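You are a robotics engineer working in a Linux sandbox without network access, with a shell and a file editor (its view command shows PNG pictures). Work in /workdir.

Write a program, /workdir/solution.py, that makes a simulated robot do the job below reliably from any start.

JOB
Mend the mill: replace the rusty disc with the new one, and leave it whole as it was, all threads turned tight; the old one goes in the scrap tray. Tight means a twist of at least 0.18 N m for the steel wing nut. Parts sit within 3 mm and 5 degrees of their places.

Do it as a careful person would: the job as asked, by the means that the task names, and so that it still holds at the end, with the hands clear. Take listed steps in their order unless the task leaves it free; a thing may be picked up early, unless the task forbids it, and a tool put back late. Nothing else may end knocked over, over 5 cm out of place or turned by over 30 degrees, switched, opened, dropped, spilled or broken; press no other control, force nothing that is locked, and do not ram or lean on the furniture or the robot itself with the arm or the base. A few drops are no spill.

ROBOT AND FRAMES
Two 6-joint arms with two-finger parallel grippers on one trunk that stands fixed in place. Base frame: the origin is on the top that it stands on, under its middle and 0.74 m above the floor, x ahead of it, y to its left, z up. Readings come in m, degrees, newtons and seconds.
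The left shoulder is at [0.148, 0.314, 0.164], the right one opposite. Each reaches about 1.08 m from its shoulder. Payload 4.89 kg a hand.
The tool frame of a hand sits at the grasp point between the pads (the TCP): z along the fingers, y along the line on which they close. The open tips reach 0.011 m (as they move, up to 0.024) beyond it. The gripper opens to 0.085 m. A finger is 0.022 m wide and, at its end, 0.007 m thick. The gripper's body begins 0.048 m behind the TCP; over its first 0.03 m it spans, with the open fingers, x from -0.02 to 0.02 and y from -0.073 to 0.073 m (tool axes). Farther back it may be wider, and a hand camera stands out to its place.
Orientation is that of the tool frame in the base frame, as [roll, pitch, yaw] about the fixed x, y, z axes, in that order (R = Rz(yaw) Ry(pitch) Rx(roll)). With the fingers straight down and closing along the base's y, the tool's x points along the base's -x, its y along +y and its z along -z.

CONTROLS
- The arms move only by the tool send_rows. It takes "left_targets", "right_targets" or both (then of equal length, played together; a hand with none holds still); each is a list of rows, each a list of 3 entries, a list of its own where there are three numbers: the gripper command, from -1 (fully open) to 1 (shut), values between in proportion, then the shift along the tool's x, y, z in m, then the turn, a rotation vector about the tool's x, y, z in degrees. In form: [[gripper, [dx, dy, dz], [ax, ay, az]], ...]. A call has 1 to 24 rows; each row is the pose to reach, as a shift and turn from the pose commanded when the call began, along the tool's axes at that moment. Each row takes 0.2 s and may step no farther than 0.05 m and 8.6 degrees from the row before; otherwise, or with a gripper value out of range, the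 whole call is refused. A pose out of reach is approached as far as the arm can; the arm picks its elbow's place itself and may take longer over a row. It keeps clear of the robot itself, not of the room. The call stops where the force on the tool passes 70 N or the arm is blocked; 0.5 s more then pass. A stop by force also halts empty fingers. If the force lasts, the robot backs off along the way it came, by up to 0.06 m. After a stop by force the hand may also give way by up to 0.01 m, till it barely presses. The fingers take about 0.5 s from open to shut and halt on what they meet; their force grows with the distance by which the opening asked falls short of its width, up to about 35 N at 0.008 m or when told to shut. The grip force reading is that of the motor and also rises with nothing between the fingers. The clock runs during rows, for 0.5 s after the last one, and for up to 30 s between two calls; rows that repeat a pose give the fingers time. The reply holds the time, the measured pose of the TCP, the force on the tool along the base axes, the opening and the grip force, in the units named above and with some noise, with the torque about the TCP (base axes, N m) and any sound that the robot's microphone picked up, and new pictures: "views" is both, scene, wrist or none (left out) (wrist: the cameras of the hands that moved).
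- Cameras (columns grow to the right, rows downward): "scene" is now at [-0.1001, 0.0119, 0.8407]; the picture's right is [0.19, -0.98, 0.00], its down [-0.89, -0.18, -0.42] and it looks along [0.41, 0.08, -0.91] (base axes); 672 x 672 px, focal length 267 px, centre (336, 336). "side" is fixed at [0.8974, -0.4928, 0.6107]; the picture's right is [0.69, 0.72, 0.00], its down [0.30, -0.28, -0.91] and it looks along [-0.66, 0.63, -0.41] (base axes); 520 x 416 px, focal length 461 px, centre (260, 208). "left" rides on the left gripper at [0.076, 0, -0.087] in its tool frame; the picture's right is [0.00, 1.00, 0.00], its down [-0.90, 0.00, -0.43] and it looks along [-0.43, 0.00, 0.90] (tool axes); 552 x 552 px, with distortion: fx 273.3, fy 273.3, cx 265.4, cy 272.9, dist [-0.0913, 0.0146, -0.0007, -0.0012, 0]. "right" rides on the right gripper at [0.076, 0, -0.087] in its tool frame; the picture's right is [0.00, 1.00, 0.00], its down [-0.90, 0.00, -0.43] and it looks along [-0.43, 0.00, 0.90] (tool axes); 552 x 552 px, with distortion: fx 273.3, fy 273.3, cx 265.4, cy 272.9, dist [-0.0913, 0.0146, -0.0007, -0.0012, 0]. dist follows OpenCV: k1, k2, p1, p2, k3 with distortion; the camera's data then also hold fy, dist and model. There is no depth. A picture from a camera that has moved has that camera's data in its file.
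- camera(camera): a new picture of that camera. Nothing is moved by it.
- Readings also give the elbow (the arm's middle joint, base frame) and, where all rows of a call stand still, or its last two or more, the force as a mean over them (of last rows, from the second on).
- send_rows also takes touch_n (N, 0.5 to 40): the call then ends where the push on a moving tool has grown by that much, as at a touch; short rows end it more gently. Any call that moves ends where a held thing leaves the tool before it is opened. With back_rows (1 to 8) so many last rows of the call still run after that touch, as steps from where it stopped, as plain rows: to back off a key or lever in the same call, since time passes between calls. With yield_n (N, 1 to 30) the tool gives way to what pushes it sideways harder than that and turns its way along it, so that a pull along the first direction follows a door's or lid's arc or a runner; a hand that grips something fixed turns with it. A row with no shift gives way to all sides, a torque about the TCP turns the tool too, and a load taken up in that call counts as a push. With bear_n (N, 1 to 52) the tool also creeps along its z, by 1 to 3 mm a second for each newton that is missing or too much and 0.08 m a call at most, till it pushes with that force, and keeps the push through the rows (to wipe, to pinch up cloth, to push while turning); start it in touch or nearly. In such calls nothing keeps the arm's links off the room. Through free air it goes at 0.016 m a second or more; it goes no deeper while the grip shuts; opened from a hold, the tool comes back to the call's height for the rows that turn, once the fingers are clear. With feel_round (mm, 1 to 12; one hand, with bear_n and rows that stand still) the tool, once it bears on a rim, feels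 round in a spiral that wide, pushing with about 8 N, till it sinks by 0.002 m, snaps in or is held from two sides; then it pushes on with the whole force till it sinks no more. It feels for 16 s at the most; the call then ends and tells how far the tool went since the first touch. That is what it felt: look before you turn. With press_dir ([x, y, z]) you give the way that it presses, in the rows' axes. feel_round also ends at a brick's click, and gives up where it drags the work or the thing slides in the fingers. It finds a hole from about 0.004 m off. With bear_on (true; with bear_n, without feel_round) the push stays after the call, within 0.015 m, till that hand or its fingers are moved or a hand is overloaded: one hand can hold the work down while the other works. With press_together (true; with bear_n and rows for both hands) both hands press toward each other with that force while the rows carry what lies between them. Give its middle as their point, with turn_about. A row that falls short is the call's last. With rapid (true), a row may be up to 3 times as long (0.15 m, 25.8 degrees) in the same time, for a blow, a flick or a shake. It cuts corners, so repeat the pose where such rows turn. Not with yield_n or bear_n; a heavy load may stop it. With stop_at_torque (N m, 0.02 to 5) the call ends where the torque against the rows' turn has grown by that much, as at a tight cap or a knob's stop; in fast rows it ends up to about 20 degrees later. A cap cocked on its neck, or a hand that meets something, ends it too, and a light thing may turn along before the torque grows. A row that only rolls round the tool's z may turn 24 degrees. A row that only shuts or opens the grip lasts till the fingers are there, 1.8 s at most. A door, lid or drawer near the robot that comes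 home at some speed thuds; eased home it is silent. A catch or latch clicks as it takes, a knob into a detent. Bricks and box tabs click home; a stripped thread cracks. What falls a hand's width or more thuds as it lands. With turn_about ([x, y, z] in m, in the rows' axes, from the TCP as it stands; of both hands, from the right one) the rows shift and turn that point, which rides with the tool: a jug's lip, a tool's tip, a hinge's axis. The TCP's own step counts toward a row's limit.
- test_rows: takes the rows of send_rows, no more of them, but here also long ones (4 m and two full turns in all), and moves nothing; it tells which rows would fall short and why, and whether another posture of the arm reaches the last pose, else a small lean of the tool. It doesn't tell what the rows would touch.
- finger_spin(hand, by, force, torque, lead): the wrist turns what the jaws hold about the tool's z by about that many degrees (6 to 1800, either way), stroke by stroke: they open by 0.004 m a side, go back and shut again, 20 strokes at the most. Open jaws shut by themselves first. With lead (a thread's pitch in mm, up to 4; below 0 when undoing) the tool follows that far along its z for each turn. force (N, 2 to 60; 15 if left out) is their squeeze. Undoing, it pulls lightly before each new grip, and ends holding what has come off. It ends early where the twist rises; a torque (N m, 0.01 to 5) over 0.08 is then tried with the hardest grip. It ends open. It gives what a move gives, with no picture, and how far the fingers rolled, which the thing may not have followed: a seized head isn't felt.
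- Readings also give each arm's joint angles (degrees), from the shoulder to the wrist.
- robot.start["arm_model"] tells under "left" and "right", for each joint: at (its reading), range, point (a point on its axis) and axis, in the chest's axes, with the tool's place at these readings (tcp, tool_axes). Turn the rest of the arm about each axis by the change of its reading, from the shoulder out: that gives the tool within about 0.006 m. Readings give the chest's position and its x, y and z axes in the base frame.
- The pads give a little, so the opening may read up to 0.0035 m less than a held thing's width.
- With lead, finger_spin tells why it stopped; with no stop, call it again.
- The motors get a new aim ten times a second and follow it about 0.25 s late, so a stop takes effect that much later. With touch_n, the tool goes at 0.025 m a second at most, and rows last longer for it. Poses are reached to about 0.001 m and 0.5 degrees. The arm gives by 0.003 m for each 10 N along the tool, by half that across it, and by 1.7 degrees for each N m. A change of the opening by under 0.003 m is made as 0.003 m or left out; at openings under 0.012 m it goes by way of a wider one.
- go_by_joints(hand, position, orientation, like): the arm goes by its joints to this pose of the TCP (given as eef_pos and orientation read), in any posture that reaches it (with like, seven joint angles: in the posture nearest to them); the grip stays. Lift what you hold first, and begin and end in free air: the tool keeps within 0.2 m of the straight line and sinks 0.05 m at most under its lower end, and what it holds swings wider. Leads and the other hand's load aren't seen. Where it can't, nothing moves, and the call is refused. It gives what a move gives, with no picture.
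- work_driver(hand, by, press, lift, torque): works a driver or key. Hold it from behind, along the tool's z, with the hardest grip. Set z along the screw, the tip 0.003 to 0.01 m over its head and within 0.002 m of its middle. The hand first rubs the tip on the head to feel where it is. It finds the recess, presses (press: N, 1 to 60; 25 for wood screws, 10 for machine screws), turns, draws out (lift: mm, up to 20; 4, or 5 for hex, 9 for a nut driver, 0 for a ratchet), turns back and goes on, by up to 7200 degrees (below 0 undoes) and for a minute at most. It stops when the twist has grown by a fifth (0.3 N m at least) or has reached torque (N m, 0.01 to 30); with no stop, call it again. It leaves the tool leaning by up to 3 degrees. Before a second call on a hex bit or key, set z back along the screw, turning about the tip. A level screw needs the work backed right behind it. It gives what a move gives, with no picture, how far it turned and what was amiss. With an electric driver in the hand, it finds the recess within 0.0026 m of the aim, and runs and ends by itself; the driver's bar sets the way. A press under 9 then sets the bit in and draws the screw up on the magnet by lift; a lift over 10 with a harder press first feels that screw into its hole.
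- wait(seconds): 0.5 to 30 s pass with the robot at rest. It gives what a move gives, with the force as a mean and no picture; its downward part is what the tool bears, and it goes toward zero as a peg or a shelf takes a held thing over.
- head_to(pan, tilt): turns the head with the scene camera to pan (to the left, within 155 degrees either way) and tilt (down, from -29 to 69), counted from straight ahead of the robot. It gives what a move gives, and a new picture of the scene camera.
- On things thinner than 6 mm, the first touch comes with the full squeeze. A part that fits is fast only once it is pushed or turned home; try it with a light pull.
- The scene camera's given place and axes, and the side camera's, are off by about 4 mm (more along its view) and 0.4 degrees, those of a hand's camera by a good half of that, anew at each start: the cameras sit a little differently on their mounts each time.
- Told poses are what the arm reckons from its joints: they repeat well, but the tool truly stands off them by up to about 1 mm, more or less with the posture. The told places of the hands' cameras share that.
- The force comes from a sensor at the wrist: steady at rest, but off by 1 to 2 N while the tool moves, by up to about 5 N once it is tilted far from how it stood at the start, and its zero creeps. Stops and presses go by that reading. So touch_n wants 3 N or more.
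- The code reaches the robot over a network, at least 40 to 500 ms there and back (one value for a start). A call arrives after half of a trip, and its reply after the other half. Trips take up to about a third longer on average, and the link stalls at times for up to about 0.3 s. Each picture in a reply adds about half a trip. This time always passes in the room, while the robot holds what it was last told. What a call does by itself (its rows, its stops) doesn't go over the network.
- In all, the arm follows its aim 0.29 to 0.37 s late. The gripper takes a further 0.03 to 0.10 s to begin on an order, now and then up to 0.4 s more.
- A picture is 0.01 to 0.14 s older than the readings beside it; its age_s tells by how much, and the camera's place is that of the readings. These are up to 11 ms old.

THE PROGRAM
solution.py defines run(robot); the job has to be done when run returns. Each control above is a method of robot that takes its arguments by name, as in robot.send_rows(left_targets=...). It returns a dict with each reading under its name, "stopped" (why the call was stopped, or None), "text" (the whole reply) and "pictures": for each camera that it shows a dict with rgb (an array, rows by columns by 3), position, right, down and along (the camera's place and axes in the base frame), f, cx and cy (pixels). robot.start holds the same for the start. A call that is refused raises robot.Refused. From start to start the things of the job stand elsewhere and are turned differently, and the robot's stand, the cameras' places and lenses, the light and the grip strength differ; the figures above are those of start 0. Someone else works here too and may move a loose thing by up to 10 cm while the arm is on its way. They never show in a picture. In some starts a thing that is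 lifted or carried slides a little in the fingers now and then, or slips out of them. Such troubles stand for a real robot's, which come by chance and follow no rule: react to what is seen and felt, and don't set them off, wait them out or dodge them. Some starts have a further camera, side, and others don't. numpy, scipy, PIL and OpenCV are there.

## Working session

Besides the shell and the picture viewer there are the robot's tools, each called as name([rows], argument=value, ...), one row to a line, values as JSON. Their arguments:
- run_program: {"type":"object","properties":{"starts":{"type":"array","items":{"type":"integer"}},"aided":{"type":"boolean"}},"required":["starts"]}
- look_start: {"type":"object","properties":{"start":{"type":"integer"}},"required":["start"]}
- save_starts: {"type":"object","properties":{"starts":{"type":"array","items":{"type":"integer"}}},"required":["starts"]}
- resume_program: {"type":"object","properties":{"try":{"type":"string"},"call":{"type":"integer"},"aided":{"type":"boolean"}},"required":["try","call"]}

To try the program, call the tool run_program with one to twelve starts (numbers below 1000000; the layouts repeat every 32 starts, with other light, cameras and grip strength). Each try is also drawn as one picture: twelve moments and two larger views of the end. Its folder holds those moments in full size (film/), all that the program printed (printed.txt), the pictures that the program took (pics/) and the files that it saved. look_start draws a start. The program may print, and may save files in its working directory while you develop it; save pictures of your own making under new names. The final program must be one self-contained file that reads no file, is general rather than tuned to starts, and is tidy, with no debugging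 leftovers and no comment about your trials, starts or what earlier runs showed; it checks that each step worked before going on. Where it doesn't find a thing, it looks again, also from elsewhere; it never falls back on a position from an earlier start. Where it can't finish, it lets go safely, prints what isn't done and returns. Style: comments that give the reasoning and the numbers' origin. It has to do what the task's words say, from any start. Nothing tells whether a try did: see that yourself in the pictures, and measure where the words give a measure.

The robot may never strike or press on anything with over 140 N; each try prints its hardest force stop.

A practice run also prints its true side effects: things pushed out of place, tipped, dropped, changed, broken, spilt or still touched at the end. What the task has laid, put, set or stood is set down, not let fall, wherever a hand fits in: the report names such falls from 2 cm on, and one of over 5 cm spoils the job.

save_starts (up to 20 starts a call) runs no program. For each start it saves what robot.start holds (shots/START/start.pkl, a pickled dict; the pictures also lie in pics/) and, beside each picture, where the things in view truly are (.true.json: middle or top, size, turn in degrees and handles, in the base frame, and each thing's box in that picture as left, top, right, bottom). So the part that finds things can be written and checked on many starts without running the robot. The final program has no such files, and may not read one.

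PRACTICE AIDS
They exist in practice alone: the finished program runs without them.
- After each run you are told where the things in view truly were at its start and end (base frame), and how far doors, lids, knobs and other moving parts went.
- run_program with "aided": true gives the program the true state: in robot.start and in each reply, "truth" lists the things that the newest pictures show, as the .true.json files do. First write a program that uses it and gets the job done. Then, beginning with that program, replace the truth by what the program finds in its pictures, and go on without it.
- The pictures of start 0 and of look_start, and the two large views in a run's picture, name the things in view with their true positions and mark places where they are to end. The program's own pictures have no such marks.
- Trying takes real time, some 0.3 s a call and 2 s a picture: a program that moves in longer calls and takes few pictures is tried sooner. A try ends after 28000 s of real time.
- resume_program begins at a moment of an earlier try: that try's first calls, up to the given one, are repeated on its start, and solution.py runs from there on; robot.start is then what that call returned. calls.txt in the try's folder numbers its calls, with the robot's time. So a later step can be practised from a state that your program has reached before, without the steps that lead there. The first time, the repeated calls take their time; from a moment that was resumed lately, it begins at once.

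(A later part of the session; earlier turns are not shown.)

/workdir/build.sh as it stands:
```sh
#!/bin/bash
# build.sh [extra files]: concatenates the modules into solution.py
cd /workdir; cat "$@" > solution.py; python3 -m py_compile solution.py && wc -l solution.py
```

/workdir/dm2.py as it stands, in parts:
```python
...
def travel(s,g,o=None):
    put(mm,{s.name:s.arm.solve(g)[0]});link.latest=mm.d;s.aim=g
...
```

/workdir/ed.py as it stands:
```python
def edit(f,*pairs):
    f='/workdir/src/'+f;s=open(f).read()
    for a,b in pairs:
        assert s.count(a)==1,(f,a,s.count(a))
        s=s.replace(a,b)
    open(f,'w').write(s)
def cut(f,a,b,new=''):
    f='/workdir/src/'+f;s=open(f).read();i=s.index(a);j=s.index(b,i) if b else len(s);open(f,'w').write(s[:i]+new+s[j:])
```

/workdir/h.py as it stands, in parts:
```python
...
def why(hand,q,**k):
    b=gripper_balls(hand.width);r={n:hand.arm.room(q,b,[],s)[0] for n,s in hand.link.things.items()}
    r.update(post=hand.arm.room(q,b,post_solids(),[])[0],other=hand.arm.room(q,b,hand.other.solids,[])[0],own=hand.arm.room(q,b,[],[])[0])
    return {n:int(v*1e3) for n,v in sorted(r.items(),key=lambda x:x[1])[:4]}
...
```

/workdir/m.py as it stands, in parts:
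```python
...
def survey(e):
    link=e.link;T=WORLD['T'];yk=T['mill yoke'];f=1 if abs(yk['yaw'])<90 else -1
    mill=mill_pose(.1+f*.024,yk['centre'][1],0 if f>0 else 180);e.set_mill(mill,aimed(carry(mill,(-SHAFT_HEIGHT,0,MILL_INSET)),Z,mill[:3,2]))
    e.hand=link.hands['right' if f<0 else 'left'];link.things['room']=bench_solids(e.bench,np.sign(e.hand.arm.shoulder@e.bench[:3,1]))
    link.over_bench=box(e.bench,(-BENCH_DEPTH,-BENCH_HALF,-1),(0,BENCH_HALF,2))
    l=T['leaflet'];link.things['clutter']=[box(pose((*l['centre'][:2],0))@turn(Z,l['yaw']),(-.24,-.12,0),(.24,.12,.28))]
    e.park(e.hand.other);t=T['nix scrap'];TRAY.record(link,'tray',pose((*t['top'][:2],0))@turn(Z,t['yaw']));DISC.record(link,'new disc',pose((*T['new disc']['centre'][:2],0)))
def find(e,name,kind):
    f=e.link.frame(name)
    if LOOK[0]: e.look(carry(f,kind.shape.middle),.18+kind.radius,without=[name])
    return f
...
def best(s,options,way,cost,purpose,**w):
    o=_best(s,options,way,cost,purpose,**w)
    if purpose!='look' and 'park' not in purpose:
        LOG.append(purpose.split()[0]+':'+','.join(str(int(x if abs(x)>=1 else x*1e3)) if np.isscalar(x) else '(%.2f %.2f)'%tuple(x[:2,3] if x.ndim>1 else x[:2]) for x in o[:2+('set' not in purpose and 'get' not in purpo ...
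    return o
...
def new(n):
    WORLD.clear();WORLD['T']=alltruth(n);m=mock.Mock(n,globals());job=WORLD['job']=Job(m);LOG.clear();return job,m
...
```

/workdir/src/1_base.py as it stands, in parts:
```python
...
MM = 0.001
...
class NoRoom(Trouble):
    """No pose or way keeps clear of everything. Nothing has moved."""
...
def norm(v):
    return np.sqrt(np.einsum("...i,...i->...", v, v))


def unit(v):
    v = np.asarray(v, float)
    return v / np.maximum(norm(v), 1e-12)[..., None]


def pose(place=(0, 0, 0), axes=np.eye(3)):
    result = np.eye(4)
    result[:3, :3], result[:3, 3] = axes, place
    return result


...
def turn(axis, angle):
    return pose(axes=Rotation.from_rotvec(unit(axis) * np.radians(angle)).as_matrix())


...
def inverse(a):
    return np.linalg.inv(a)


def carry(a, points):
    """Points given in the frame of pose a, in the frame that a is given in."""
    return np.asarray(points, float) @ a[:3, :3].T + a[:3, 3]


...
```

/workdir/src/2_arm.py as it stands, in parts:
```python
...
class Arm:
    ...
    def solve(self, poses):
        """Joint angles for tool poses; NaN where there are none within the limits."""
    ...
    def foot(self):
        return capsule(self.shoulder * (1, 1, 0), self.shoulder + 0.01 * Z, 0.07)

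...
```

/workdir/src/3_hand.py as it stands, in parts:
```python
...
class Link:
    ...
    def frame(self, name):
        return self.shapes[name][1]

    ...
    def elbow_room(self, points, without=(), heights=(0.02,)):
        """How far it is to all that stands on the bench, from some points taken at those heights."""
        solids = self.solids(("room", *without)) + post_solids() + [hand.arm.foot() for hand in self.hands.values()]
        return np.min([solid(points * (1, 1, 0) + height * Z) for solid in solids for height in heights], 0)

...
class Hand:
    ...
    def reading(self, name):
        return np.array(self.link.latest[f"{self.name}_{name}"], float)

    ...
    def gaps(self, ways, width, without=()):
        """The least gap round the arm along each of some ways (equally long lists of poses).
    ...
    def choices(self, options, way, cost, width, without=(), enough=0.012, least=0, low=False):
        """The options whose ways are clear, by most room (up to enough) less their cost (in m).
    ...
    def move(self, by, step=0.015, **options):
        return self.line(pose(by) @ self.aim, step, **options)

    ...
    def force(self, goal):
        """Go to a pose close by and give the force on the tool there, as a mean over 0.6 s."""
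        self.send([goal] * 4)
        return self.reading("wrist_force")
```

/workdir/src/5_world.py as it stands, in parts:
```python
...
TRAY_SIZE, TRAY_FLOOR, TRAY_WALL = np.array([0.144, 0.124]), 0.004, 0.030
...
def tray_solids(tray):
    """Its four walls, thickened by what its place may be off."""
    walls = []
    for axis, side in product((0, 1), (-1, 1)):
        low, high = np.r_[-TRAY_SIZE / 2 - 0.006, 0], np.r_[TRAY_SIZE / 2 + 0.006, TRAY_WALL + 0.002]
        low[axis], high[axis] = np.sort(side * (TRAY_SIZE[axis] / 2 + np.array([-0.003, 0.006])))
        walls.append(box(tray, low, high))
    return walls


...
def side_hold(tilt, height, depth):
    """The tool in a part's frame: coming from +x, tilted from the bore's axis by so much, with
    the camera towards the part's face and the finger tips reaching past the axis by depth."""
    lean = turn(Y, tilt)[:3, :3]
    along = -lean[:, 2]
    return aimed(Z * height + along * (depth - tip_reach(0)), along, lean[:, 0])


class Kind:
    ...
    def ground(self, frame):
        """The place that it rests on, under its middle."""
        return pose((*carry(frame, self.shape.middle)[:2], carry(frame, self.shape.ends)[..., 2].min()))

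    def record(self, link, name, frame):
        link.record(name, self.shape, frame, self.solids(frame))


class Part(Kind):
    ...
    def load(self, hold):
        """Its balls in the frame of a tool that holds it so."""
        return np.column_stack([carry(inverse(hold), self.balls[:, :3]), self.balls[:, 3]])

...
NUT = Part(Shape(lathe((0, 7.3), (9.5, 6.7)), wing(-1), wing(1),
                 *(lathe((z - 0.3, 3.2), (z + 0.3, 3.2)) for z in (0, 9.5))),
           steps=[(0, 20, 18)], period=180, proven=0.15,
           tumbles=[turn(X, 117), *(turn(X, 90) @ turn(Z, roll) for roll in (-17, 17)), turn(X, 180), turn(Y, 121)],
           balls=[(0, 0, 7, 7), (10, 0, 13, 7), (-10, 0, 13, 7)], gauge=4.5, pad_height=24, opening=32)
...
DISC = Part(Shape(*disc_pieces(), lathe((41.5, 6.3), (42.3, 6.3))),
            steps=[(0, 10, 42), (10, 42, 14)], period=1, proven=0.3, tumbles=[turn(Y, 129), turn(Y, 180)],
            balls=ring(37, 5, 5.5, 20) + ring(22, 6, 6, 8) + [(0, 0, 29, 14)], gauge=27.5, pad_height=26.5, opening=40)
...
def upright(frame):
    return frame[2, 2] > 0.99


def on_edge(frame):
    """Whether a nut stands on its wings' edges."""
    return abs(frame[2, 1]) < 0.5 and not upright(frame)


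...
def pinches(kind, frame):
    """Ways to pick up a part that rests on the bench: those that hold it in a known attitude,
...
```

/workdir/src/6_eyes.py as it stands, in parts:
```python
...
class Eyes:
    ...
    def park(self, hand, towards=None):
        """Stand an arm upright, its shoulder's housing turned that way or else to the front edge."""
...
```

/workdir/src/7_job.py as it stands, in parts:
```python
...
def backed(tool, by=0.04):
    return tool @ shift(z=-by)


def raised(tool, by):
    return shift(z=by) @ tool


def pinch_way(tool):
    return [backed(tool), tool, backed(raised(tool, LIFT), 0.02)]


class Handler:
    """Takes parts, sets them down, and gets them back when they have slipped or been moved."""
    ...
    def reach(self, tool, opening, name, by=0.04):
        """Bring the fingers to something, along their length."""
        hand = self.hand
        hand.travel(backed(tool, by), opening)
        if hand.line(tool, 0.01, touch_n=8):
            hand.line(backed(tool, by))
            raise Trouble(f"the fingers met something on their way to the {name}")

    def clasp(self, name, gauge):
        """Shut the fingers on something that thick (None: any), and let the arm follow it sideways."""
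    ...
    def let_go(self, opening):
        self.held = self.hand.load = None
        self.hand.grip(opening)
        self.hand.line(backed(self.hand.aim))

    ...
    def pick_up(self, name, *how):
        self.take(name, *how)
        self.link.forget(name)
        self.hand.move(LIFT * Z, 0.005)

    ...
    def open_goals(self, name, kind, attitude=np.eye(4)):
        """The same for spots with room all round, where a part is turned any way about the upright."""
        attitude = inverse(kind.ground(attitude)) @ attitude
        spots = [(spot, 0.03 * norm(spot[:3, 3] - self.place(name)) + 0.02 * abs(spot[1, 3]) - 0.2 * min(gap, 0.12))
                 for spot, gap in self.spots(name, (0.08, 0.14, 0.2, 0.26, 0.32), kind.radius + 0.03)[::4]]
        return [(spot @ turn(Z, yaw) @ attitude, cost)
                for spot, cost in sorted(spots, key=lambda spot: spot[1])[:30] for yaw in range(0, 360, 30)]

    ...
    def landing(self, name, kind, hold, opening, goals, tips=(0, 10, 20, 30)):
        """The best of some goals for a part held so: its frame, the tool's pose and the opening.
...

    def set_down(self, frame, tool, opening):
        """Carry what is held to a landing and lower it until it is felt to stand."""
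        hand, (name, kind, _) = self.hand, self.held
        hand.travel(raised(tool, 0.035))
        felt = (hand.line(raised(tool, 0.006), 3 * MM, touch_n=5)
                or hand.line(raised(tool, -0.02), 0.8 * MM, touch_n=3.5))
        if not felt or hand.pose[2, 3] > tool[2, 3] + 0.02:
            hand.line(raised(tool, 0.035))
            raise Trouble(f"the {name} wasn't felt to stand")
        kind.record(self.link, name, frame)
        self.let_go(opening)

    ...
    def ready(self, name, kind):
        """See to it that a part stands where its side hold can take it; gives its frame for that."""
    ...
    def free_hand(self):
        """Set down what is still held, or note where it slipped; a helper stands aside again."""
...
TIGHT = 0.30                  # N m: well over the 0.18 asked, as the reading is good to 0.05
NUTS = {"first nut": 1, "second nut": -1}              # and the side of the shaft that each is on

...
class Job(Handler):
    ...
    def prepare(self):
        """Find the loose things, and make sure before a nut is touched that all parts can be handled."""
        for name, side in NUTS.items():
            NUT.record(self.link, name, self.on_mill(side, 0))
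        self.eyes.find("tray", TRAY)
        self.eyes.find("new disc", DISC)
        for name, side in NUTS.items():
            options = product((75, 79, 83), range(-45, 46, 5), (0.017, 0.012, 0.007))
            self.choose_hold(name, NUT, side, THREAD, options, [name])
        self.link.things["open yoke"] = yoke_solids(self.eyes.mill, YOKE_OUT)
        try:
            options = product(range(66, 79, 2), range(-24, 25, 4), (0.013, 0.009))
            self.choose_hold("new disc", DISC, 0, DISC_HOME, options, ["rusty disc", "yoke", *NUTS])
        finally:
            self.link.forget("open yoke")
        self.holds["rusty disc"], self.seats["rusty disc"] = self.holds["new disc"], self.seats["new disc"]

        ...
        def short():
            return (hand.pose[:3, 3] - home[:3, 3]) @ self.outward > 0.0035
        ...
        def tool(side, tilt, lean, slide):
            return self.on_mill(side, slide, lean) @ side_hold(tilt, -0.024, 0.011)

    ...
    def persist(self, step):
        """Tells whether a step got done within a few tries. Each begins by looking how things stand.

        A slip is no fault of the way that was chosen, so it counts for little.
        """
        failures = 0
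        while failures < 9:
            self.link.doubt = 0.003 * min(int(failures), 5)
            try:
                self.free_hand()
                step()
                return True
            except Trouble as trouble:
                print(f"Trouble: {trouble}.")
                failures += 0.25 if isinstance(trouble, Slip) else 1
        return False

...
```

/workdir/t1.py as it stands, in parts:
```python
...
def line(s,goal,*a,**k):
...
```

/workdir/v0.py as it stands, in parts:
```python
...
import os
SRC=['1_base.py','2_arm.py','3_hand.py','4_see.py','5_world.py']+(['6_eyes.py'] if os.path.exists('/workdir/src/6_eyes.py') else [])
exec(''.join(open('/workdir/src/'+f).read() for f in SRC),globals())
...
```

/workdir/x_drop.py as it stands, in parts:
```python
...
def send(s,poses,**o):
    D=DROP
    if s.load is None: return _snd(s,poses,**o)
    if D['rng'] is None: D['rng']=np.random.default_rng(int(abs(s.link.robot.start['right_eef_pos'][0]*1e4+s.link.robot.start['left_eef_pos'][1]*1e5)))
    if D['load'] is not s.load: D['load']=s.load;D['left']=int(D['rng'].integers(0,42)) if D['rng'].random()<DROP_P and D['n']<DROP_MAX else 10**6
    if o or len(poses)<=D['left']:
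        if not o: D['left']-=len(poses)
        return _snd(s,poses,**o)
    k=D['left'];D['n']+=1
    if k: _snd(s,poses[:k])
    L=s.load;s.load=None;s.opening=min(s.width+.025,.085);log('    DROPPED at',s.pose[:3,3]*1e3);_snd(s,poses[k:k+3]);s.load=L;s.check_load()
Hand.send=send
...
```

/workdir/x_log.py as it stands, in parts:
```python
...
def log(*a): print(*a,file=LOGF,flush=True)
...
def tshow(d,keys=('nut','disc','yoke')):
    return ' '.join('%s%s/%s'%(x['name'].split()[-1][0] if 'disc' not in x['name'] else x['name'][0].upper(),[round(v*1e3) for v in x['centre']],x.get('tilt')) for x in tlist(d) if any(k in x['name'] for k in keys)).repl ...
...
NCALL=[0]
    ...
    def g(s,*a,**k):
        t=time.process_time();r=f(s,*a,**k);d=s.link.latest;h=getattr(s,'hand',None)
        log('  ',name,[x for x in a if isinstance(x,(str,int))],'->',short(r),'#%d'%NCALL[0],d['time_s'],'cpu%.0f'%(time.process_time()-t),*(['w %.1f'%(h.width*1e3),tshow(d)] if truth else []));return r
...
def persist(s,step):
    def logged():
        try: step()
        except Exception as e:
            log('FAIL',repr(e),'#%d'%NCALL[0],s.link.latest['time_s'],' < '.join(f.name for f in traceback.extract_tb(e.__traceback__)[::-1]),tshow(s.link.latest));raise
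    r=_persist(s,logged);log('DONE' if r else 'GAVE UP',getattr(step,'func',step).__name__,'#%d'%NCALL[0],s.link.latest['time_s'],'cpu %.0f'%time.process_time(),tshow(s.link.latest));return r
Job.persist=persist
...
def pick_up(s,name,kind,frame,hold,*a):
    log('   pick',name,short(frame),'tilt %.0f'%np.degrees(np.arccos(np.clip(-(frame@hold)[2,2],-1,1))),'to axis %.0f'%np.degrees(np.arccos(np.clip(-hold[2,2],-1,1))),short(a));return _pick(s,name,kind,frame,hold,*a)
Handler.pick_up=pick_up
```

```bash
cd /workdir && python3 - <<'E'
from ed import *
edit('5_world.py',('''    """Its four walls, thickened by what its place may be off."""''','''    """Its four walls."""'''),
("np.r_[-TRAY_SIZE / 2 - 0.006, 0], np.r_[TRAY_SIZE / 2 + 0.006, TRAY_WALL + 0.002]","np.r_[-TRAY_SIZE / 2 - 0.003, 0], np.r_[TRAY_SIZE / 2 + 0.003, TRAY_WALL + 0.002]"),
("np.array([-0.003, 0.006])","np.array([-0.001, 0.003])"))
edit('7_job.py',("""            except Trouble as trouble:
                print(f"Trouble: {trouble}.")""","""            except (Trouble, np.linalg.LinAlgError) as trouble:       # a fit, too, can break down on a poor picture
                print(f"Trouble: {trouble}.")"""))
E
cat > x_test.py <<'E'


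# development only: puts parts by the working arm's foot and gets them back; tries pinches of a flat nut
_shove=Handler.shove
def shove(s,name,kind):
    f=s.link.frame(name);r=_shove(s,name,kind)
    log('   SHOVE',s.hand.name,r,name,short(kind.ground(f)),'up %.2f'%f[2,2],*(('->',short(kind.ground(s.link.frame(name))),'tilt %.0f'%np.degrees(np.arccos(-s.hand.aim[2,2]))) if r else ()),'#%d'%NCALL[0],s.link.latest['time_s']);return r
Handler.shove=shove
_co=Handler.carry_off
def carry_off(s,name,kind,goals):
    t=time.process_time();r=_co(s,name,kind,goals);log('   CARRY',s.hand.name,r,'cpu %.0f'%(time.process_time()-t),s.link.latest['time_s']);return r
Handler.carry_off=carry_off
_run=run
def foot_cycle(job,rng,name,kind,lying):
    link=job.link;worker=job.eyes.hand;foot=worker.arm.shoulder*(1,1,0);sg=np.sign(foot[1])
    job.eyes.find(name,kind)
    _co(job,name,kind,[(g,c+.05*abs(g[0,3]-.15)+.05*abs(g[1,3]-sg*.2)) for g,c in job.open_goals(name,kind)[::6]])
    f=job.eyes.find(name,kind);a=np.radians(rng.uniform(-60,75));r=rng.uniform(.088,.105)+kind.radius-.018
    goals=[(pose(foot+(r+.004*k)*np.array([np.sin(a),-sg*np.cos(a),0]))@turn(Z,y),.02*k+.002*rng.random()) for k in range(6) for y in range(0,360,30)]
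    job.eyes.park(worker,foot-goals[0][0][:3,3]);job.helper=worker.other
    if lying:
        def set_down(frame,tool,opening):
            h=job.hand;h.travel(raised(tool,.035));kind.record(link,name,frame);job.let_go(opening)
        job.set_down=set_down
    try: _co(job,name,kind,goals)
    finally: job.__dict__.pop('set_down',None)
    log('    DROPPED at',link.frame(name)[:3,3]*1e3,'wanted',goals[0][0][:3,3]*1e3,'lying',lying);job.free_hand()
def flat_cycle(job,rng,name):
    hand=job.hand;f=job.eyes.find(name,NUT);flat=abs(f[2,2])<.2 and not on_edge(f)
    if on_edge(f): return job.shove(name,NUT)
    if job.link.elbow_room(f[:3,3],[name])<.07 or -job.link.over_bench(f[:3,3])<.075:
        return job.carry_off(name,NUT,[(g,c-.3*job.link.elbow_room(g[:3,3],[name])) for g,c in job.open_goals(name,NUT,f)[::3]])
    exact,rough=pinches(NUT,f)
    tilt=lambda h:np.degrees(np.arccos(np.clip(-(f@h)[2,2],-1,1)))
    square=lambda h:abs((f@h)[:2,1]@unit(f[:2,0]))>.99
    H=[(h,.02*rng.random()) for h,_ in exact.holds+rough.holds if square(h) and (25<tilt(h)<58 if flat else tilt(h)<40)]
    h,_=hand.best(H,lambda h,_:pinch_way(f@h),lambda _,c:c,'look',width=.05,without=[name],low=True)
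    job.reach(f@h,.05,name);z=hand.pose[2,3];how=rng.choice(['plain','touch','deep']) if flat else 'plain'
    if how=='touch':
        t=hand.move(-.009*Z,.8*MM,touch_n=3.5);how+=' %s %.1f'%(t,(z-hand.pose[2,3])*1e3);hand.line(backed(hand.aim,.001))
    else: hand.move(-(.004 if how=='plain' else .0065)*Z)
    try: job.clasp(name,.0345);r='ok'
    except Trouble: r='miss'
    if flat: log('PINCH',r,how,'tilt %.0f'%tilt(h),'axis %.0f'%np.degrees(np.arccos(-h[2,2])),'F',hand.reading('wrist_force'),tshow(job.link.latest,['nut']))
    if r=='miss': return
    hand.move(.012*Z,.005)
    if hand.width<.03: log('PINCH lost on lift');return job.let_go(.05)
    now=hand.aim@inverse(h)
    if not flat:
        hand.move(.012*Z);now=hand.aim@inverse(h);z=now[:3,2];goal=unit(z*(1,1,0)+1e-3*np.cross(Z,now[:3,0])*np.sign(np.cross(Z,now[:3,0])@hand.aim[:3,2]))
        ax=np.cross(z,goal);ang=min(np.degrees(np.arccos(z@goal)),55);c=carry(now,(0,0,.012))
        end=pose(c)@turn(ax,ang)@pose(-c)@hand.aim
        if hand.gaps([[end]],.05,[name])[0]>.003: hand.line(end)
    hand.move(-.03*Z,1.5*MM,touch_n=4);now=hand.aim@inverse(h);NUT.record(job.link,name,pose((.003,0,0))@inverse(pose(NUT.ground(now)[:3,3]*Z))@now);job.let_go(.05)
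def run(robot):
    key=np.round(robot.start['right_eef_pos'],3).tolist()
    if any(norm(np.subtract(key,k))<.0015 for k in NATURAL): return _run(robot)
    job=Job(robot);link=job.link;seed=int(abs(robot.start['right_eef_pos'][0]*1e4+robot.start['left_eef_pos'][1]*1e5));rng=np.random.default_rng(seed)
    for step in (job.eyes.survey,job.prepare,lambda:job.ready('new disc',DISC),partial(job.undo_nut,'first nut')):
        if not job.persist(step): return
    res=[]
    try:
        for i in range(2):
            name,kind=('new disc',DISC) if i and rng.random()<.3 else ('first nut',NUT)
            if link.latest['time_s']>680: break
            try: job.free_hand();foot_cycle(job,rng,name,kind,kind is NUT and rng.random()<.5)
            except Trouble as e: log('TEST',repr(e),'#%d'%NCALL[0],tshow(link.latest));res.append('T')
            ok=False
            for k in range(3):
                link.doubt=.003*k
                try: job.free_hand();job.ready(name,kind);ok=True;break
                except Trouble as e:
                    log('FAIL',repr(e),'#%d'%NCALL[0],tshow(link.latest));res.append('f')
                    if link.latest['time_s']>1150: break
            res.append('ok' if ok else 'LOST');log('CYCLE',i,ok,link.latest['time_s'])
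            if not ok: return print(res)
        link.doubt=0
        for i in range(14):
            if link.latest['time_s']>1150: break
            try: job.free_hand();flat_cycle(job,rng,'first nut')
            except Trouble as e: log('TEST',repr(e),'#%d'%NCALL[0],tshow(link.latest))
    except Exception: log('CRASH',traceback.format_exc());res.append('CRASH')
    print(res)
E
ls shots | head -50 | tr '\n' ' '; cat m.py; cat mock.py | head -80
```

```text
0 1 10 1000 1001 1002 11 12 123456 128 13 14 15 16 160 17 18 19 2 20 21 22 23 24 25 26 27 28 29 3 30 31 32 33 34 38 4 4321 5 50003 50004 51 6 64 65 7 777777 8 83 9 # kinematic rehearsal of the whole job with perfect eyes
from h import *
import mock
def alltruth(n):
    T={}
    for k in (n+32*k for k in range(6)): T={**mock.truths(k),**T}
    if n%32==0: T['leaflet']={'centre':[-.204,-.198,0],'yaw':90}
    T.setdefault('leaflet',{'centre':[.4,.25,0],'yaw':90});T.setdefault('nix scrap',{'top':[.08,.22,0],'yaw':90})
    return T
LOG=[];WORLD={};LOOK=[True]
def survey(e):
    link=e.link;T=WORLD['T'];yk=T['mill yoke'];f=1 if abs(yk['yaw'])<90 else -1
    mill=mill_pose(.1+f*.024,yk['centre'][1],0 if f>0 else 180);e.set_mill(mill,aimed(carry(mill,(-SHAFT_HEIGHT,0,MILL_INSET)),Z,mill[:3,2]))
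    e.hand=link.hands['right' if f<0 else 'left'];link.things['room']=bench_solids(e.bench,np.sign(e.hand.arm.shoulder@e.bench[:3,1]))
    link.over_bench=box(e.bench,(-BENCH_DEPTH,-BENCH_HALF,-1),(0,BENCH_HALF,2))
    l=T['leaflet'];link.things['clutter']=[box(pose((*l['centre'][:2],0))@turn(Z,l['yaw']),(-.24,-.12,0),(.24,.12,.28))]
    e.park(e.hand.other);t=T['nix scrap'];TRAY.record(link,'tray',pose((*t['top'][:2],0))@turn(Z,t['yaw']));DISC.record(link,'new disc',pose((*T['new disc']['centre'][:2],0)))
def find(e,name,kind):
    f=e.link.frame(name)
    if LOOK[0]: e.look(carry(f,kind.shape.middle),.18+kind.radius,without=[name])
    return f
def on_axis(e,name,kind,home,far):
    if name not in e.link.shapes or not mounted(e.link.frame(name)): return None
    v=[]
    for k in range(2*LOOK[0]): v.append(e.look(carry(home,kind.shape.middle),.16+kind.radius,v,[name]))
    return 0,0
Eyes.survey,Eyes.find,Eyes.on_axis=survey,find,on_axis
Eyes.shoot=lambda e,h:types.SimpleNamespace(told=h.pose@CAMERA)
Handler.clasp=lambda s,n,g:s.hand.grip(g or .036)
_send=Hand.send
def send(s,poses,**o):
    fr=sys._getframe(2).f_code.co_name;up=sys._getframe(1).f_code.co_name
    if o.get('touch_n')==3.5: _send(s,poses[:8]);return True
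    if o.get('touch_n')==16 and abs(WORLD['job'].slide)>.01: _send(s,straight(s.aim,pose(WORLD['job'].outward*.008)@poses[-1],.01));return True
    if up=='poke' and o: _send(s,poses[:2]);return True
    if up=='run_down':
        WORLD['n']=WORLD.get('n',0)+1;_send(s,poses);return WORLD['n']%(24+int(sys.argv[-1])%2)==0
    return _send(s,poses)
Hand.send=send;Job.press_wing=lambda *a:True;Hand.force=lambda s,g:0*Z
_best=Hand.best
def best(s,options,way,cost,purpose,**w):
    o=_best(s,options,way,cost,purpose,**w)
    if purpose!='look' and 'park' not in purpose:
        LOG.append(purpose.split()[0]+':'+','.join(str(int(x if abs(x)>=1 else x*1e3)) if np.isscalar(x) else '(%.2f %.2f)'%tuple(x[:2,3] if x.ndim>1 else x[:2]) for x in o[:2+('set' not in purpose and 'get' not in purpose)])+'|%.0f'%(s.gaps([way(*o)],w['width'],w.get('without',()))[0]*1e3))
    return o
Hand.best=best
def new(n):
    WORLD.clear();WORLD['T']=alltruth(n);m=mock.Mock(n,globals());job=WORLD['job']=Job(m);LOG.clear();return job,m
if __name__=='__main__':
  for n in map(int,sys.argv[1:]):
    job,m=new(n);t=time.time()
    for what,step in job.steps():
        try: step()
        except Trouble as e: LOG.append(f'\n   FAIL {what}: {e}');break
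    else: job.stand_clear()
    print(n,WORLD['T']['mill yoke']['centre'][1],'t',int(m.t),'cpu',int(time.time()-t),' '.join(LOG),flush=True)
"""Kinematic stand-in for the robot, for checking plans offline."""
import pickle,glob,json,numpy as np
from scipy.spatial.transform import Rotation as Rot
def truths(s):
    th={}
    for f in sorted(glob.glob(f'/workdir/shots/{s}/pics/*.true.json')):
        for t in json.load(open(f))['things']:
            if 'nut' not in t['name']: th[t['name']]=t
    return th
class Mock:
    class Refused(Exception): pass
    def __init__(s,n,ns):
        s.start=pickle.load(open(f'/workdir/shots/{n}/start.pkl','rb'));s.d=dict(s.start);s.ns=ns;s.t=0;s.calls=0
        s.arm={h:ns['Arm'](s.start,h) for h in('left','right')}
        s.T={h:ns['pose'](s.d[h+'_eef_pos'],Rot.from_euler('xyz',s.d[h+'_orientation'],degrees=True).as_matrix()) for h in s.arm}
    def send_rows(s,**k):
        s.d=dict(s.d);s.calls+=1
        for h in s.arm:
            rows=k.get(h+'_targets')
            if not rows: continue
            assert len(rows)<=24
            T0=s.T[h];prev=T0
            for g,p,r in rows:
                T=T0@s.ns['pose'](p,Rot.from_rotvec(np.radians(r)).as_matrix());D=np.linalg.inv(prev)@T
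                if np.linalg.norm(D[:3,3])>.05 or np.linalg.norm(s.ns['twist'](D))>8.6: raise s.Refused('step')
                prev=T
            s.T[h]=T;s.t+=.2*len(rows)+.9
            lim=s.arm[h].limits.copy();s.arm[h].limits=lim+[-4,4];q=s.arm[h].solve(T)[0];s.arm[h].limits=lim
            s.d[h+'_eef_pos']=T[:3,3].tolist();s.d[h+'_orientation']=Rot.from_matrix(T[:3,:3]).as_euler('xyz',degrees=True).tolist()
            s.d[h+'_joint angles']=np.insert(q,2,0).tolist();s.d[h+'_width']=(1-g)*.0425
        s.d['time_s']=round(s.t,1);s.d['stopped']=None;s.d['text']='';return s.d
    def test_rows(s,**k): return {'text':''}
    def camera(s,**k): return s.d
if __name__=='__main__':
    import sys,time
    ns={};exec(open('/workdir/solution.py').read(),ns)
    for n in sys.argv[1:]:
        t=time.time();m=Mock(int(n),ns);ns['run'](m);print('start',n,'robot s',m.t,'calls',m.calls,'cpu',round(time.time()-t,1))
```

save_starts(starts=[257,272])

```text
shots/257: start.pkl, pics/000_scene.true.json, pics/000_right.true.json, pics/000_left.true.json, pics/000_side.true.json
shots/272: start.pkl, pics/000_scene.true.json, pics/000_right.true.json, pics/000_left.true.json, pics/000_side.true.json
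```

```bash
cd /workdir && python3 - <<'E'
import pickle
K=[pickle.load(open(f'shots/{n}/start.pkl','rb'))['right_eef_pos'] for n in (257,272)]
print(K)
s=open('x_test.py').read().replace("_run=run\n","_run=run;NATURAL=%r\n"%K);open('x_test.py','w').write(s)
E
cat > mt.py <<'E'
import m,sys,time,traceback
from m import *
g=vars(sys.modules['h']);g.update(log=lambda *a:print(*a),NCALL=[0],tshow=lambda *a:'',traceback=traceback,short=lambda x:(x[:3,3]*1e3).round())
exec(open('x_test.py').read(),g)
n=int(sys.argv[1]);job,r=new(n);g['Job']=lambda robot:job;g['run'](r)
E
(timeout 500 python3 mt.py 16 > /tmp/a.txt 2>&1 &  timeout 500 python3 mt.py 0 > /tmp/b.txt 2>&1; wait); cut -c1-160 /tmp/a.txt | head -50; cut -c1-160 /tmp/b.txt | head -50
```

```text
[[0.5129, -0.2815, 0.3543], [0.514, -0.2826, 0.3593]]
   CARRY right True cpu 4 40.1
    DROPPED at [ -41.13 -351.4     0.  ] wanted [ -24.57 -362.62    0.  ] lying False
CYCLE 0 True 249.4
    DROPPED at [ -11.82 -348.7     0.  ] wanted [  -3.3  -357.15    0.  ] lying False
   CARRY right True cpu 1 367.0
CYCLE 1 True 373.8
   CARRY right True cpu 2 405.3
['ok', 'ok']
   CARRY left True cpu 7 41.8
    DROPPED at [214.  190.    0.3] wanted [ 61.05 325.72   0.  ] lying False
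   CARRY left True cpu 1 210.2
CYCLE 0 True 211.7
    DROPPED at [214.  190.    0.3] wanted [ 81.93 331.36   0.  ] lying False
   CARRY left True cpu 1 280.8
CYCLE 1 True 284.7
   CARRY left True cpu 1 305.6
   CARRY left True cpu 1 365.1
   CARRY left True cpu 1 454.5
PINCH ok plain tilt 55 axis 35 F [0. 0. 0.] 
PINCH ok touch True 6.0 tilt 45 axis 45 F [0. 0. 0.] 
PINCH ok touch True 6.0 tilt 30 axis 60 F [0. 0. 0.] 
   CARRY left True cpu 1 529.0
PINCH ok touch True 6.0 tilt 35 axis 55 F [0. 0. 0.] 
PINCH ok touch True 6.0 tilt 35 axis 55 F [0. 0. 0.] 
['ok', 'ok']
```

```bash
cd /workdir && python3 - <<'E'
s=open('x_test.py').read()
s=s.replace("""        if hand.gaps([[end]],.05,[name])[0]>.003: hand.line(end)""","""        gap=hand.gaps([[end]],.05,[name])[0];log('   TURN up %.2f by %.0f gap %.0f'%(z[2],ang,gap*1e3))
        if gap>.003: hand.line(end)""")
s=s.replace("""    H=[(h,.02*rng.random()) for h,_ in exact.holds+rough.holds if square(h) and (25<tilt(h)<58 if flat else tilt(h)<40)]
    h,_=hand.best(H,lambda h,_:pinch_way(f@h),lambda _,c:c,'look',width=.05,without=[name],low=True)""","""    H=[(h,.02*rng.random()) for h,_ in exact.holds+rough.holds if square(h) and (25<tilt(h)<58 if flat else tilt(h)<50)]
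    def turned(tool,h):
        now=tool@inverse(h);z=now[:3,2];side=np.cross(Z,now[:3,0]);goal=unit(z*(1,1,0)+1e-3*side*np.sign(side@tool[:3,2]+1e-9))
        c=carry(now,(0,0,.012));return pose(c)@turn(np.cross(z,goal)+1e-9,min(np.degrees(np.arccos(min(z@goal,1))),65))@pose(-c)@tool
    h,_=hand.best(H,lambda h,_:pinch_way(f@h)+([] if flat else [turned(raised(f@h,.02),h),backed(turned(raised(f@h,.005),h))]),lambda _,c:c,'look',width=.05,without=[name],low=True)""")
a=s.index("        hand.move(.012*Z);now=");b=s.index("    hand.move(-.03*Z,1.5*MM")
s=s[:a]+"        hand.move(.012*Z);hand.line(turned(hand.aim,h));log('   TURN up %.2f'%f[2,2])\n"+s[b:]
open('x_test.py','w').write(s)
E
(timeout 500 python3 mt.py 16 > /tmp/a.txt 2>&1 &  timeout 500 python3 mt.py 2 > /tmp/b.txt 2>&1; wait); cut -c1-160 /tmp/a.txt | head -50; cut -c1-160 /tmp/b.txt | head -50
```

```text
   CARRY right True cpu 5 40.1
    DROPPED at [ -41.13 -351.4     0.  ] wanted [ -24.57 -362.62    0.  ] lying False
CYCLE 0 True 249.4
    DROPPED at [ -11.82 -348.7     0.  ] wanted [  -3.3  -357.15    0.  ] lying False
   CARRY right True cpu 1 367.0
CYCLE 1 True 373.8
   CARRY right True cpu 2 405.3
TEST NoRoom('there is no room to look') #0 
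TEST NoRoom('there is no room to look') #0 
TEST NoRoom('there is no room to look') #0 
TEST NoRoom('there is no room to look') #0 
TEST NoRoom('there is no room to look') #0 
TEST NoRoom('there is no room to look') #0 
TEST NoRoom('there is no room to look') #0 
TEST NoRoom('there is no room to look') #0 
TEST NoRoom('there is no room to look') #0 
TEST NoRoom('there is no room to look') #0 
TEST NoRoom('there is no room to look') #0 
TEST NoRoom('there is no room to look') #0 
TEST NoRoom('there is no room to look') #0 
['ok', 'ok']
   CARRY right True cpu 4 38.9
    DROPPED at [ 166.  -250.     0.3] wanted [  19.37 -329.64    0.  ] lying True
   CARRY right True cpu 3 258.7
CYCLE 0 True 264.4
    DROPPED at [ 166.  -250.     0.3] wanted [  70.01 -323.78    0.  ] lying False
   CARRY right True cpu 3 385.4
CYCLE 1 True 388.1
   CARRY right True cpu 6 416.5
TEST NoRoom('there is no room to look') #0 
TEST NoRoom('there is no room to look') #0 
TEST NoRoom('there is no room to look') #0 
TEST NoRoom('there is no room to look') #0 
TEST NoRoom('there is no room to look') #0 
TEST NoRoom('there is no room to look') #0 
TEST NoRoom('there is no room to look') #0 
TEST NoRoom('there is no room to look') #0 
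TEST NoRoom('there is no room to look') #0 
TEST NoRoom('there is no room to look') #0 
TEST NoRoom('there is no room to look') #0 
TEST NoRoom('there is no room to look') #0 
TEST NoRoom('there is no room to look') #0 
['ok', 'ok']
```

```bash
cd /workdir && cat > t2.py <<'E'
import m,sys,time
from m import *
job,r=new(2);job.eyes.survey();job.prepare();link=job.link;name='first nut';worker=job.hand
f=pose((.166,-.25,0));NUT.record(link,name,f)
ex,ro=pinches(NUT,f)
for h,c in ro.holds[:12]:
    T=f@h;print(T[:3,2],T[:3,1],worker.gaps([pinch_way(T)],.05,[name])*1e3)
foot=worker.arm.shoulder*(1,1,0)
for tw in (foot-f[:3,3],Y*-1):
    job.eyes.park(worker,tw);H=worker.other;print(worker.joints)
    for p in (ex,ro):
        g=H.gaps([pinch_way(f@h) for h,_ in p.holds],p.opening,[name]);i=g.argmax();print((g>0).sum(),g.max(),why(H,H.arm.solve(f@p.holds[i][0])[0]))
    print(len(list(H.choices(ro.holds,lambda hold,_:pinch_way(f@hold),lambda _,c:c,.05,[name],low=True))))
    for q in ((.02,-.33),(.07,-.324),(.12,-.34),(-.02,-.36)):
        ff=pose((*q,0));g=H.gaps([pinch_way(ff@h) for h,_ in ro.holds],.05,[name]);i=g.argmax();print(q,(g>0).sum(),why(H,H.arm.solve(ff@ro.holds[i][0])[0]))
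E
python3 t2.py; cat dm2.py
```

```text
[ 0.  0. -1.] [ 1. -0.  0.] [-1000.]
[ 0.  0. -1.] [-1.  0.  0.] [-1000.]
[-0.   -0.26 -0.97] [ 1. -0.  0.] [-19.]
[-0.   -0.26 -0.97] [-1.  0.  0.] [5.79]
[-0.   -0.5  -0.87] [ 1. -0.  0.] [-37.18]
[-0.   -0.5  -0.87] [-1.  0.  0.] [-37.18]
[-0.   -0.71 -0.71] [ 1. -0.  0.] [-39.69]
[-0.   -0.71 -0.71] [-1.  0.  0.] [-39.69]
[-0.   -0.87 -0.5 ] [ 1. -0.  0.] [-56.4]
[-0.   -0.87 -0.5 ] [-1.  0.  0.] [-56.4]
[-0.   -0.94 -0.34] [ 1. -0.  0.] [-66.42]
[-0.   -0.94 -0.34] [-1.  0.  0.] [-66.42]
[150.  -0.  30. 120. 125.  90.]
0 -0.0004701195702834157 {'clutter': -31, 'mill': -26, 'yoke': 16, 'studs': 20}
6 0.00602198544762653 {'other': 10, 'room': 14, 'mill': 16, 'post': 17}
6
(0.02, -0.33) 0 {'other': -10, 'mill': -5, 'room': 15, 'rusty disc': 22}
(0.07, -0.324) 0 {'other': -28, 'second nut': 13, 'room': 14, 'yoke': 23}
(0.12, -0.34) 0 {'other': -23, 'clutter': 0, 'mill': 12, 'room': 14}
(-0.02, -0.36) 2 {'other': 10, 'room': 14, 'post': 17, 'second nut': 56}
[165.  -0.  30. 120. 125.  90.]
0 -0.0004701195702834157 {'clutter': -31, 'mill': -26, 'yoke': 16, 'studs': 20}
6 0.00602198544762653 {'other': 10, 'room': 14, 'mill': 16, 'post': 17}
6
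(0.02, -0.33) 0 {'other': -10, 'mill': -5, 'room': 15, 'rusty disc': 22}
(0.07, -0.324) 0 {'other': -28, 'second nut': 13, 'room': 14, 'yoke': 23}
(0.12, -0.34) 0 {'other': -23, 'clutter': 0, 'mill': 12, 'room': 14}
(-0.02, -0.36) 2 {'other': 10, 'room': 14, 'post': 17, 'second nut': 56}
# recovery map with the real transfer logic: dm2.py layout x0 x1 y0 y1 step [stored]
from m import *
n=int(sys.argv[1]);LOOK[0]=False;rng=np.random.default_rng(n+int(float(sys.argv[6])*1e4))
job,mm=new(n);job.eyes.survey();job.prepare();link=job.link;e=job.eyes;job.ready('new disc',DISC)
if 'D' not in sys.argv[7]: link.forget('new disc')
W=job.hand;home=W.joints;oh=W.other.joints;sg=-np.sign(W.arm.shoulder[1])
link.forget('second nut');link.forget('first nut')
if 'N' in sys.argv[7]: NUT.record(link,'second nut',pose(carry(e.bench,(-.09,0,0))*(1,0,0)+(0,-.22*sg,0)))
name,kind='first nut',NUT
up=[r for r in NUT.rests if upright(r)];ly=[r for r in NUT.rests if abs(r[2,1])>.5]
def travel(s,g,o=None):
    put(mm,{s.name:s.arm.solve(g)[0]});link.latest=mm.d;s.aim=g
Hand.travel=travel;Hand.route=lambda *a:[np.eye(4)];Hand.allows=lambda *a:True
R=[]
class Stop(Exception): pass
def pick_up(s,name,kind,frame,hold,o,g,sink): R.append(('#' if s.helper is None else 'O'));raise Stop
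def reach(s,*a): R.append('s' if s.helper is None else 'S');raise Stop
Handler.pick_up=pick_up;Handler.reach=reach
x0,x1,y0,y1,st=map(float,sys.argv[2:7]);print('      y from',y0,'to',y1)
for x in np.arange(x0,x1,st):
    rows=['','']
    for y in np.arange(y0,y1,st):
        for i,rests in enumerate((up,ly)):
            put(mm,{W.name:home,W.other.name:oh});link.latest=mm.d;job.helper=None;job.nooks=[]
            for h in link.hands.values(): h.aim=h.pose
            p=np.array([x if sg>0 else .2-x,y*sg,0]);link.forget(name)
            if link.elbow_room(p,[name],[.007])<.012: rows[i]+=' ';continue
            kind.record(link,name,pose(p+Z*e.floor(kind,p))@rests[rng.integers(len(rests))]);R.clear()
            try: job.transfer(name,kind,[])
            except Stop: rows[i]+=R[-1]
            except Trouble: rows[i]+='X'
    print('%5.2f'%x,rows[0],'|',rows[1],flush=True)
```

```bash
cd /workdir && python3 - <<'E'
s=open('x_test.py').read()
a=s.index("    if lying:\n");b=s.index("def flat_cycle")
s=s[:a]+'''    hand=job.hand;exact,rough=pinches(kind,f);land=None
    holds=[h for h,_ in hand.choices(rough.holds,lambda h,_:pinch_way(f@h),lambda _,c:c,rough.opening,[name],low=True)]
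    if not holds: raise NoRoom('helper cannot pinch')
    hold=holds[0]
    for h in holds[:8]*(not lying):
        with suppress(NoRoom):
            land=job.landing(name,kind,h,rough.opening,[(g@inverse(kind.ground(f))@f,c) for g,c in goals],[0]);hold=h;break
    job.pick_up(name,kind,f,hold,rough.opening,rough.gauge,rough.sink);hand.line(backed(hand.aim,.02))
    if land: job.set_down(*land)
    else:
        T=[(pose(g[:3,3]+Z*z)@turn(Z,y)@side_hold(t,0,.008)@turn(Z,fl),c+.3*z) for g,c in goals[::12] for z in np.array([.028,.045,.07])+kind.radius-.018 for y in range(0,360,20) for t in (0,25,45,65,80) for fl in (0,180)]
        tool,_=hand.best(T,lambda t,c:[t,backed(t)],lambda t,c:c,'look',width=hand.width+.012,least=.003)
        hand.load=None;hand.travel(backed(tool));hand.line(tool,touch_n=8);kind.record(link,name,pose(tool[:3,3]*(1,1,0)));job.let_go(hand.width+.012)
    log('    DROPPED at',link.frame(name)[:3,3]*1e3,'wanted',goals[0][0][:3,3]*1e3,'set' if land else 'let fall');job.free_hand()
'''+s[b:]
s=s.replace("pinch_way(f@h)+([] if flat else [turned(raised(f@h,.02),h),backed(turned(raised(f@h,.005),h))])","pinch_way(f@h)+([] if flat else [turned(raised(f@h,.024),h),backed(turned(raised(f@h,.024),h))])")
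s=s.replace("""    h,_=hand.best(H,""","""    try: h,_=hand.best(H,""").replace("""without=[name],low=True)
    job.reach(f@h""","""without=[name],low=True)
    except NoRoom: job.nooks.clear();return job.shove(name,NUT) if rng.random()<.4 else job.carry_off(name,NUT,[(g,.02*rng.random()) for g,c in job.open_goals(name,NUT,f)[::3]])
    job.reach(f@h""")
open('x_test.py','w').write(s)
E
(timeout 500 python3 mt.py 16 > /tmp/a.txt 2>&1 &  timeout 500 python3 mt.py 5 > /tmp/b.txt 2>&1; wait); cut -c1-160 /tmp/a.txt | head -40; cut -c1-160 /tmp/b.txt | head -40
```

```text
   CARRY right True cpu 4 40.1
    DROPPED at [ -31.19 -358.13    0.3 ] wanted [ -24.57 -362.62    0.  ] set
   CARRY right True cpu 4 277.2
   CARRY right True cpu 2 303.5
CYCLE 0 True 310.3
    DROPPED at [  -9.03 -347.23    0.  ] wanted [  -3.3  -357.15    0.  ] let fall
   CARRY right False cpu 1 402.5
   CARRY left True cpu 4 448.0
CYCLE 1 True 466.2
   CARRY right True cpu 2 493.2
   CARRY right True cpu 1 527.4
   CARRY right True cpu 1 546.9
   TURN up 1.00
   TURN up 0.42
PINCH ok touch True 6.0 tilt 45 axis 45 F [0. 0. 0.] 
PINCH ok touch True 6.0 tilt 55 axis 35 F [0. 0. 0.] 
PINCH ok touch True 6.0 tilt 35 axis 55 F [0. 0. 0.] 
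PINCH ok plain tilt 35 axis 55 F [0. 0. 0.] 
PINCH ok deep tilt 30 axis 60 F [0. 0. 0.] 
PINCH ok deep tilt 30 axis 120 F [0. 0. 0.] 
PINCH ok touch True 6.0 tilt 55 axis 35 F [0. 0. 0.] 
PINCH ok plain tilt 30 axis 120 F [0. 0. 0.] 
PINCH ok deep tilt 30 axis 60 F [0. 0. 0.] 
['ok', 'ok']
   CARRY right True cpu 4 41.9
    DROPPED at [ 101.91 -318.      0.  ] wanted [  83.7  -335.02    0.  ] let fall
   CARRY right True cpu 3 268.4
   CARRY right True cpu 2 299.0
CYCLE 0 True 302.9
    DROPPED at [ 100.93 -315.85    0.  ] wanted [  85.94 -321.3     0.  ] let fall
   CARRY right True cpu 2 416.4
   CARRY right True cpu 2 443.9
CYCLE 1 True 449.4
   CARRY right True cpu 1 481.3
   SHOVE right True first nut [ 226. -220.    0.] up 1.00 -> [ 244. -220.    0.] tilt 25 #0 495.9
   SHOVE right True first nut [ 244. -220.    0.] up 1.00 -> [ 262. -220.    0.] tilt 25 #0 516.9
   CARRY right True cpu 1 544.2
   CARRY right True cpu 1 565.1
   CARRY right True cpu 1 587.8
   CARRY right True cpu 1 617.9
   SHOVE right True first nut [ 226. -190.    0.] up 1.00 -> [ 244. -190.    0.] tilt 25 #0 631.1
   CARRY right True cpu 1 655.4
   CARRY right True cpu 1 679.6
   CARRY right True cpu 1 707.8
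   CARRY right True cpu 1 733.6
   CARRY right True cpu 1 754.3
   SHOVE right True first nut [ 166. -190.    0.] up 1.00 -> [ 184. -190.    0.] tilt 25 #0 770.5
['ok', 'ok']
```

```bash
cd /workdir && python3 - <<'E'
s=open('x_test.py').read()
s=s.replace("""    if on_edge(f): return job.shove(name,NUT)
""","""    if on_edge(f): return job.shove(name,NUT)
    if upright(f):
        job.pick_up(name,NUT,job.ready(name,NUT),job.holds[name],NUT.opening,NUT.gauge);hand.move(.02*Z)
        T=[(pose(g[:3,3]+Z*.026)@turn(Z,y)@side_hold(t,0,0)@turn(Z,fl),-.1*job.link.elbow_room(g[:3,3],[name])) for g,c in job.open_goals(name,NUT)[::24] for y in range(0,360,45) for t in (0,25) for fl in (0,180)]
        tool,_=hand.best(T,lambda t,c:[t,backed(t)],lambda t,c:c,'look',width=.03,least=.003)
        hand.load=None;hand.travel(backed(tool));hand.line(tool,touch_n=8);log('   TOPPLE');NUT.record(job.link,name,pose(tool[:3,3]*(1,1,0))@NUT.rests[20]);return job.let_go(.03)
""")
s=s.replace("elbow_room(f[:3,3],[name])<.07 or -job.link.over_bench(f[:3,3])<.075","elbow_room(f[:3,3],[name])<.05 or -job.link.over_bench(f[:3,3])<.06")
open('x_test.py','w').write(s)
E
(timeout 500 python3 mt.py 6 > /tmp/a.txt 2>&1 &  timeout 500 python3 mt.py 5 > /tmp/b.txt 2>&1; wait); cut -c1-160 /tmp/a.txt | head -40; cut -c1-160 /tmp/b.txt | tail -16; ./build.sh src/*.py x_log.py x_test.py; python3 -c "
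for n in range(330,400): print(n,n%32,end='; ')"
```

```text
   CARRY right True cpu 4 43.3
    DROPPED at [ 104.28 -325.37    0.  ] wanted [  95.85 -337.11    0.  ] let fall
   CARRY right False cpu 1 245.6
   CARRY left True cpu 3 278.9
CYCLE 0 True 296.3
    DROPPED at [  23.47 -299.44    0.  ] wanted [  23.47 -299.44    0.  ] set
   CARRY right True cpu 3 401.1
CYCLE 1 True 406.8
   TOPPLE
   TURN up -0.45
PINCH ok touch True 6.0 tilt 45 axis 45 F [0. 0. 0.] 
PINCH ok touch True 6.0 tilt 55 axis 35 F [0. 0. 0.] 
PINCH ok plain tilt 45 axis 45 F [0. 0. 0.] 
PINCH ok deep tilt 30 axis 60 F [0. 0. 0.] 
PINCH ok touch True 6.0 tilt 45 axis 45 F [0. 0. 0.] 
PINCH ok touch True 6.0 tilt 55 axis 35 F [0. 0. 0.] 
PINCH ok deep tilt 30 axis 60 F [0. 0. 0.] 
PINCH ok touch True 6.0 tilt 45 axis 45 F [0. 0. 0.] 
PINCH ok plain tilt 45 axis 45 F [0. 0. 0.] 
PINCH ok touch True 6.0 tilt 45 axis 45 F [0. 0. 0.] 
PINCH ok deep tilt 45 axis 45 F [0. 0. 0.] 
PINCH ok plain tilt 30 axis 60 F [0. 0. 0.] 
['ok', 'ok']
CYCLE 1 True 449.4
   TOPPLE
   TURN up -0.45
PINCH ok deep tilt 30 axis 60 F [0. 0. 0.] 
PINCH ok deep tilt 45 axis 45 F [0. 0. 0.] 
PINCH ok deep tilt 30 axis 60 F [0. 0. 0.] 
PINCH ok touch True 6.0 tilt 35 axis 55 F [0. 0. 0.] 
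PINCH ok touch True 6.0 tilt 35 axis 55 F [0. 0. 0.] 
PINCH ok deep tilt 55 axis 35 F [0. 0. 0.] 
PINCH ok plain tilt 45 axis 45 F [0. 0. 0.] 
PINCH ok touch True 6.0 tilt 30 axis 60 F [0. 0. 0.] 
PINCH ok plain tilt 45 axis 45 F [0. 0. 0.] 
PINCH ok plain tilt 45 axis 45 F [0. 0. 0.] 
PINCH ok plain tilt 35 axis 55 F [0. 0. 0.] 
PINCH ok plain tilt 45 axis 45 F [0. 0. 0.] 
['ok', 'ok']
2281 solution.py
330 10; 331 11; 332 12; 333 13; 334 14; 335 15; 336 16; 337 17; 338 18; 339 19; 340 20; 341 21; 342 22; 343 23; 344 24; 345 25; 346 26; 347 27; 348 28; 349 29; 350 30; 351 31; 352 0; 353 1; 354 2; 355 3; 356 4; 357 5; 358 6; 359 7; 360 8; 361 9; 362 10; 363 11; 364 12; 365 13; 366 14; 367 15; 368 16; 369 17; 370 18; 371 19; 372 20; 373 21; 374 22; 375 23; 376 24; 377 25; 378 26; 379 27; 380 28; 381 29; 382 30; 383 31; 384 0; 385 1; 386 2; 387 3; 388 4; 389 5; 390 6; 391 7; 392 8; 393 9; 394 10; 395 11; 396 12; 397 13; 398 14; 399 15; 
```

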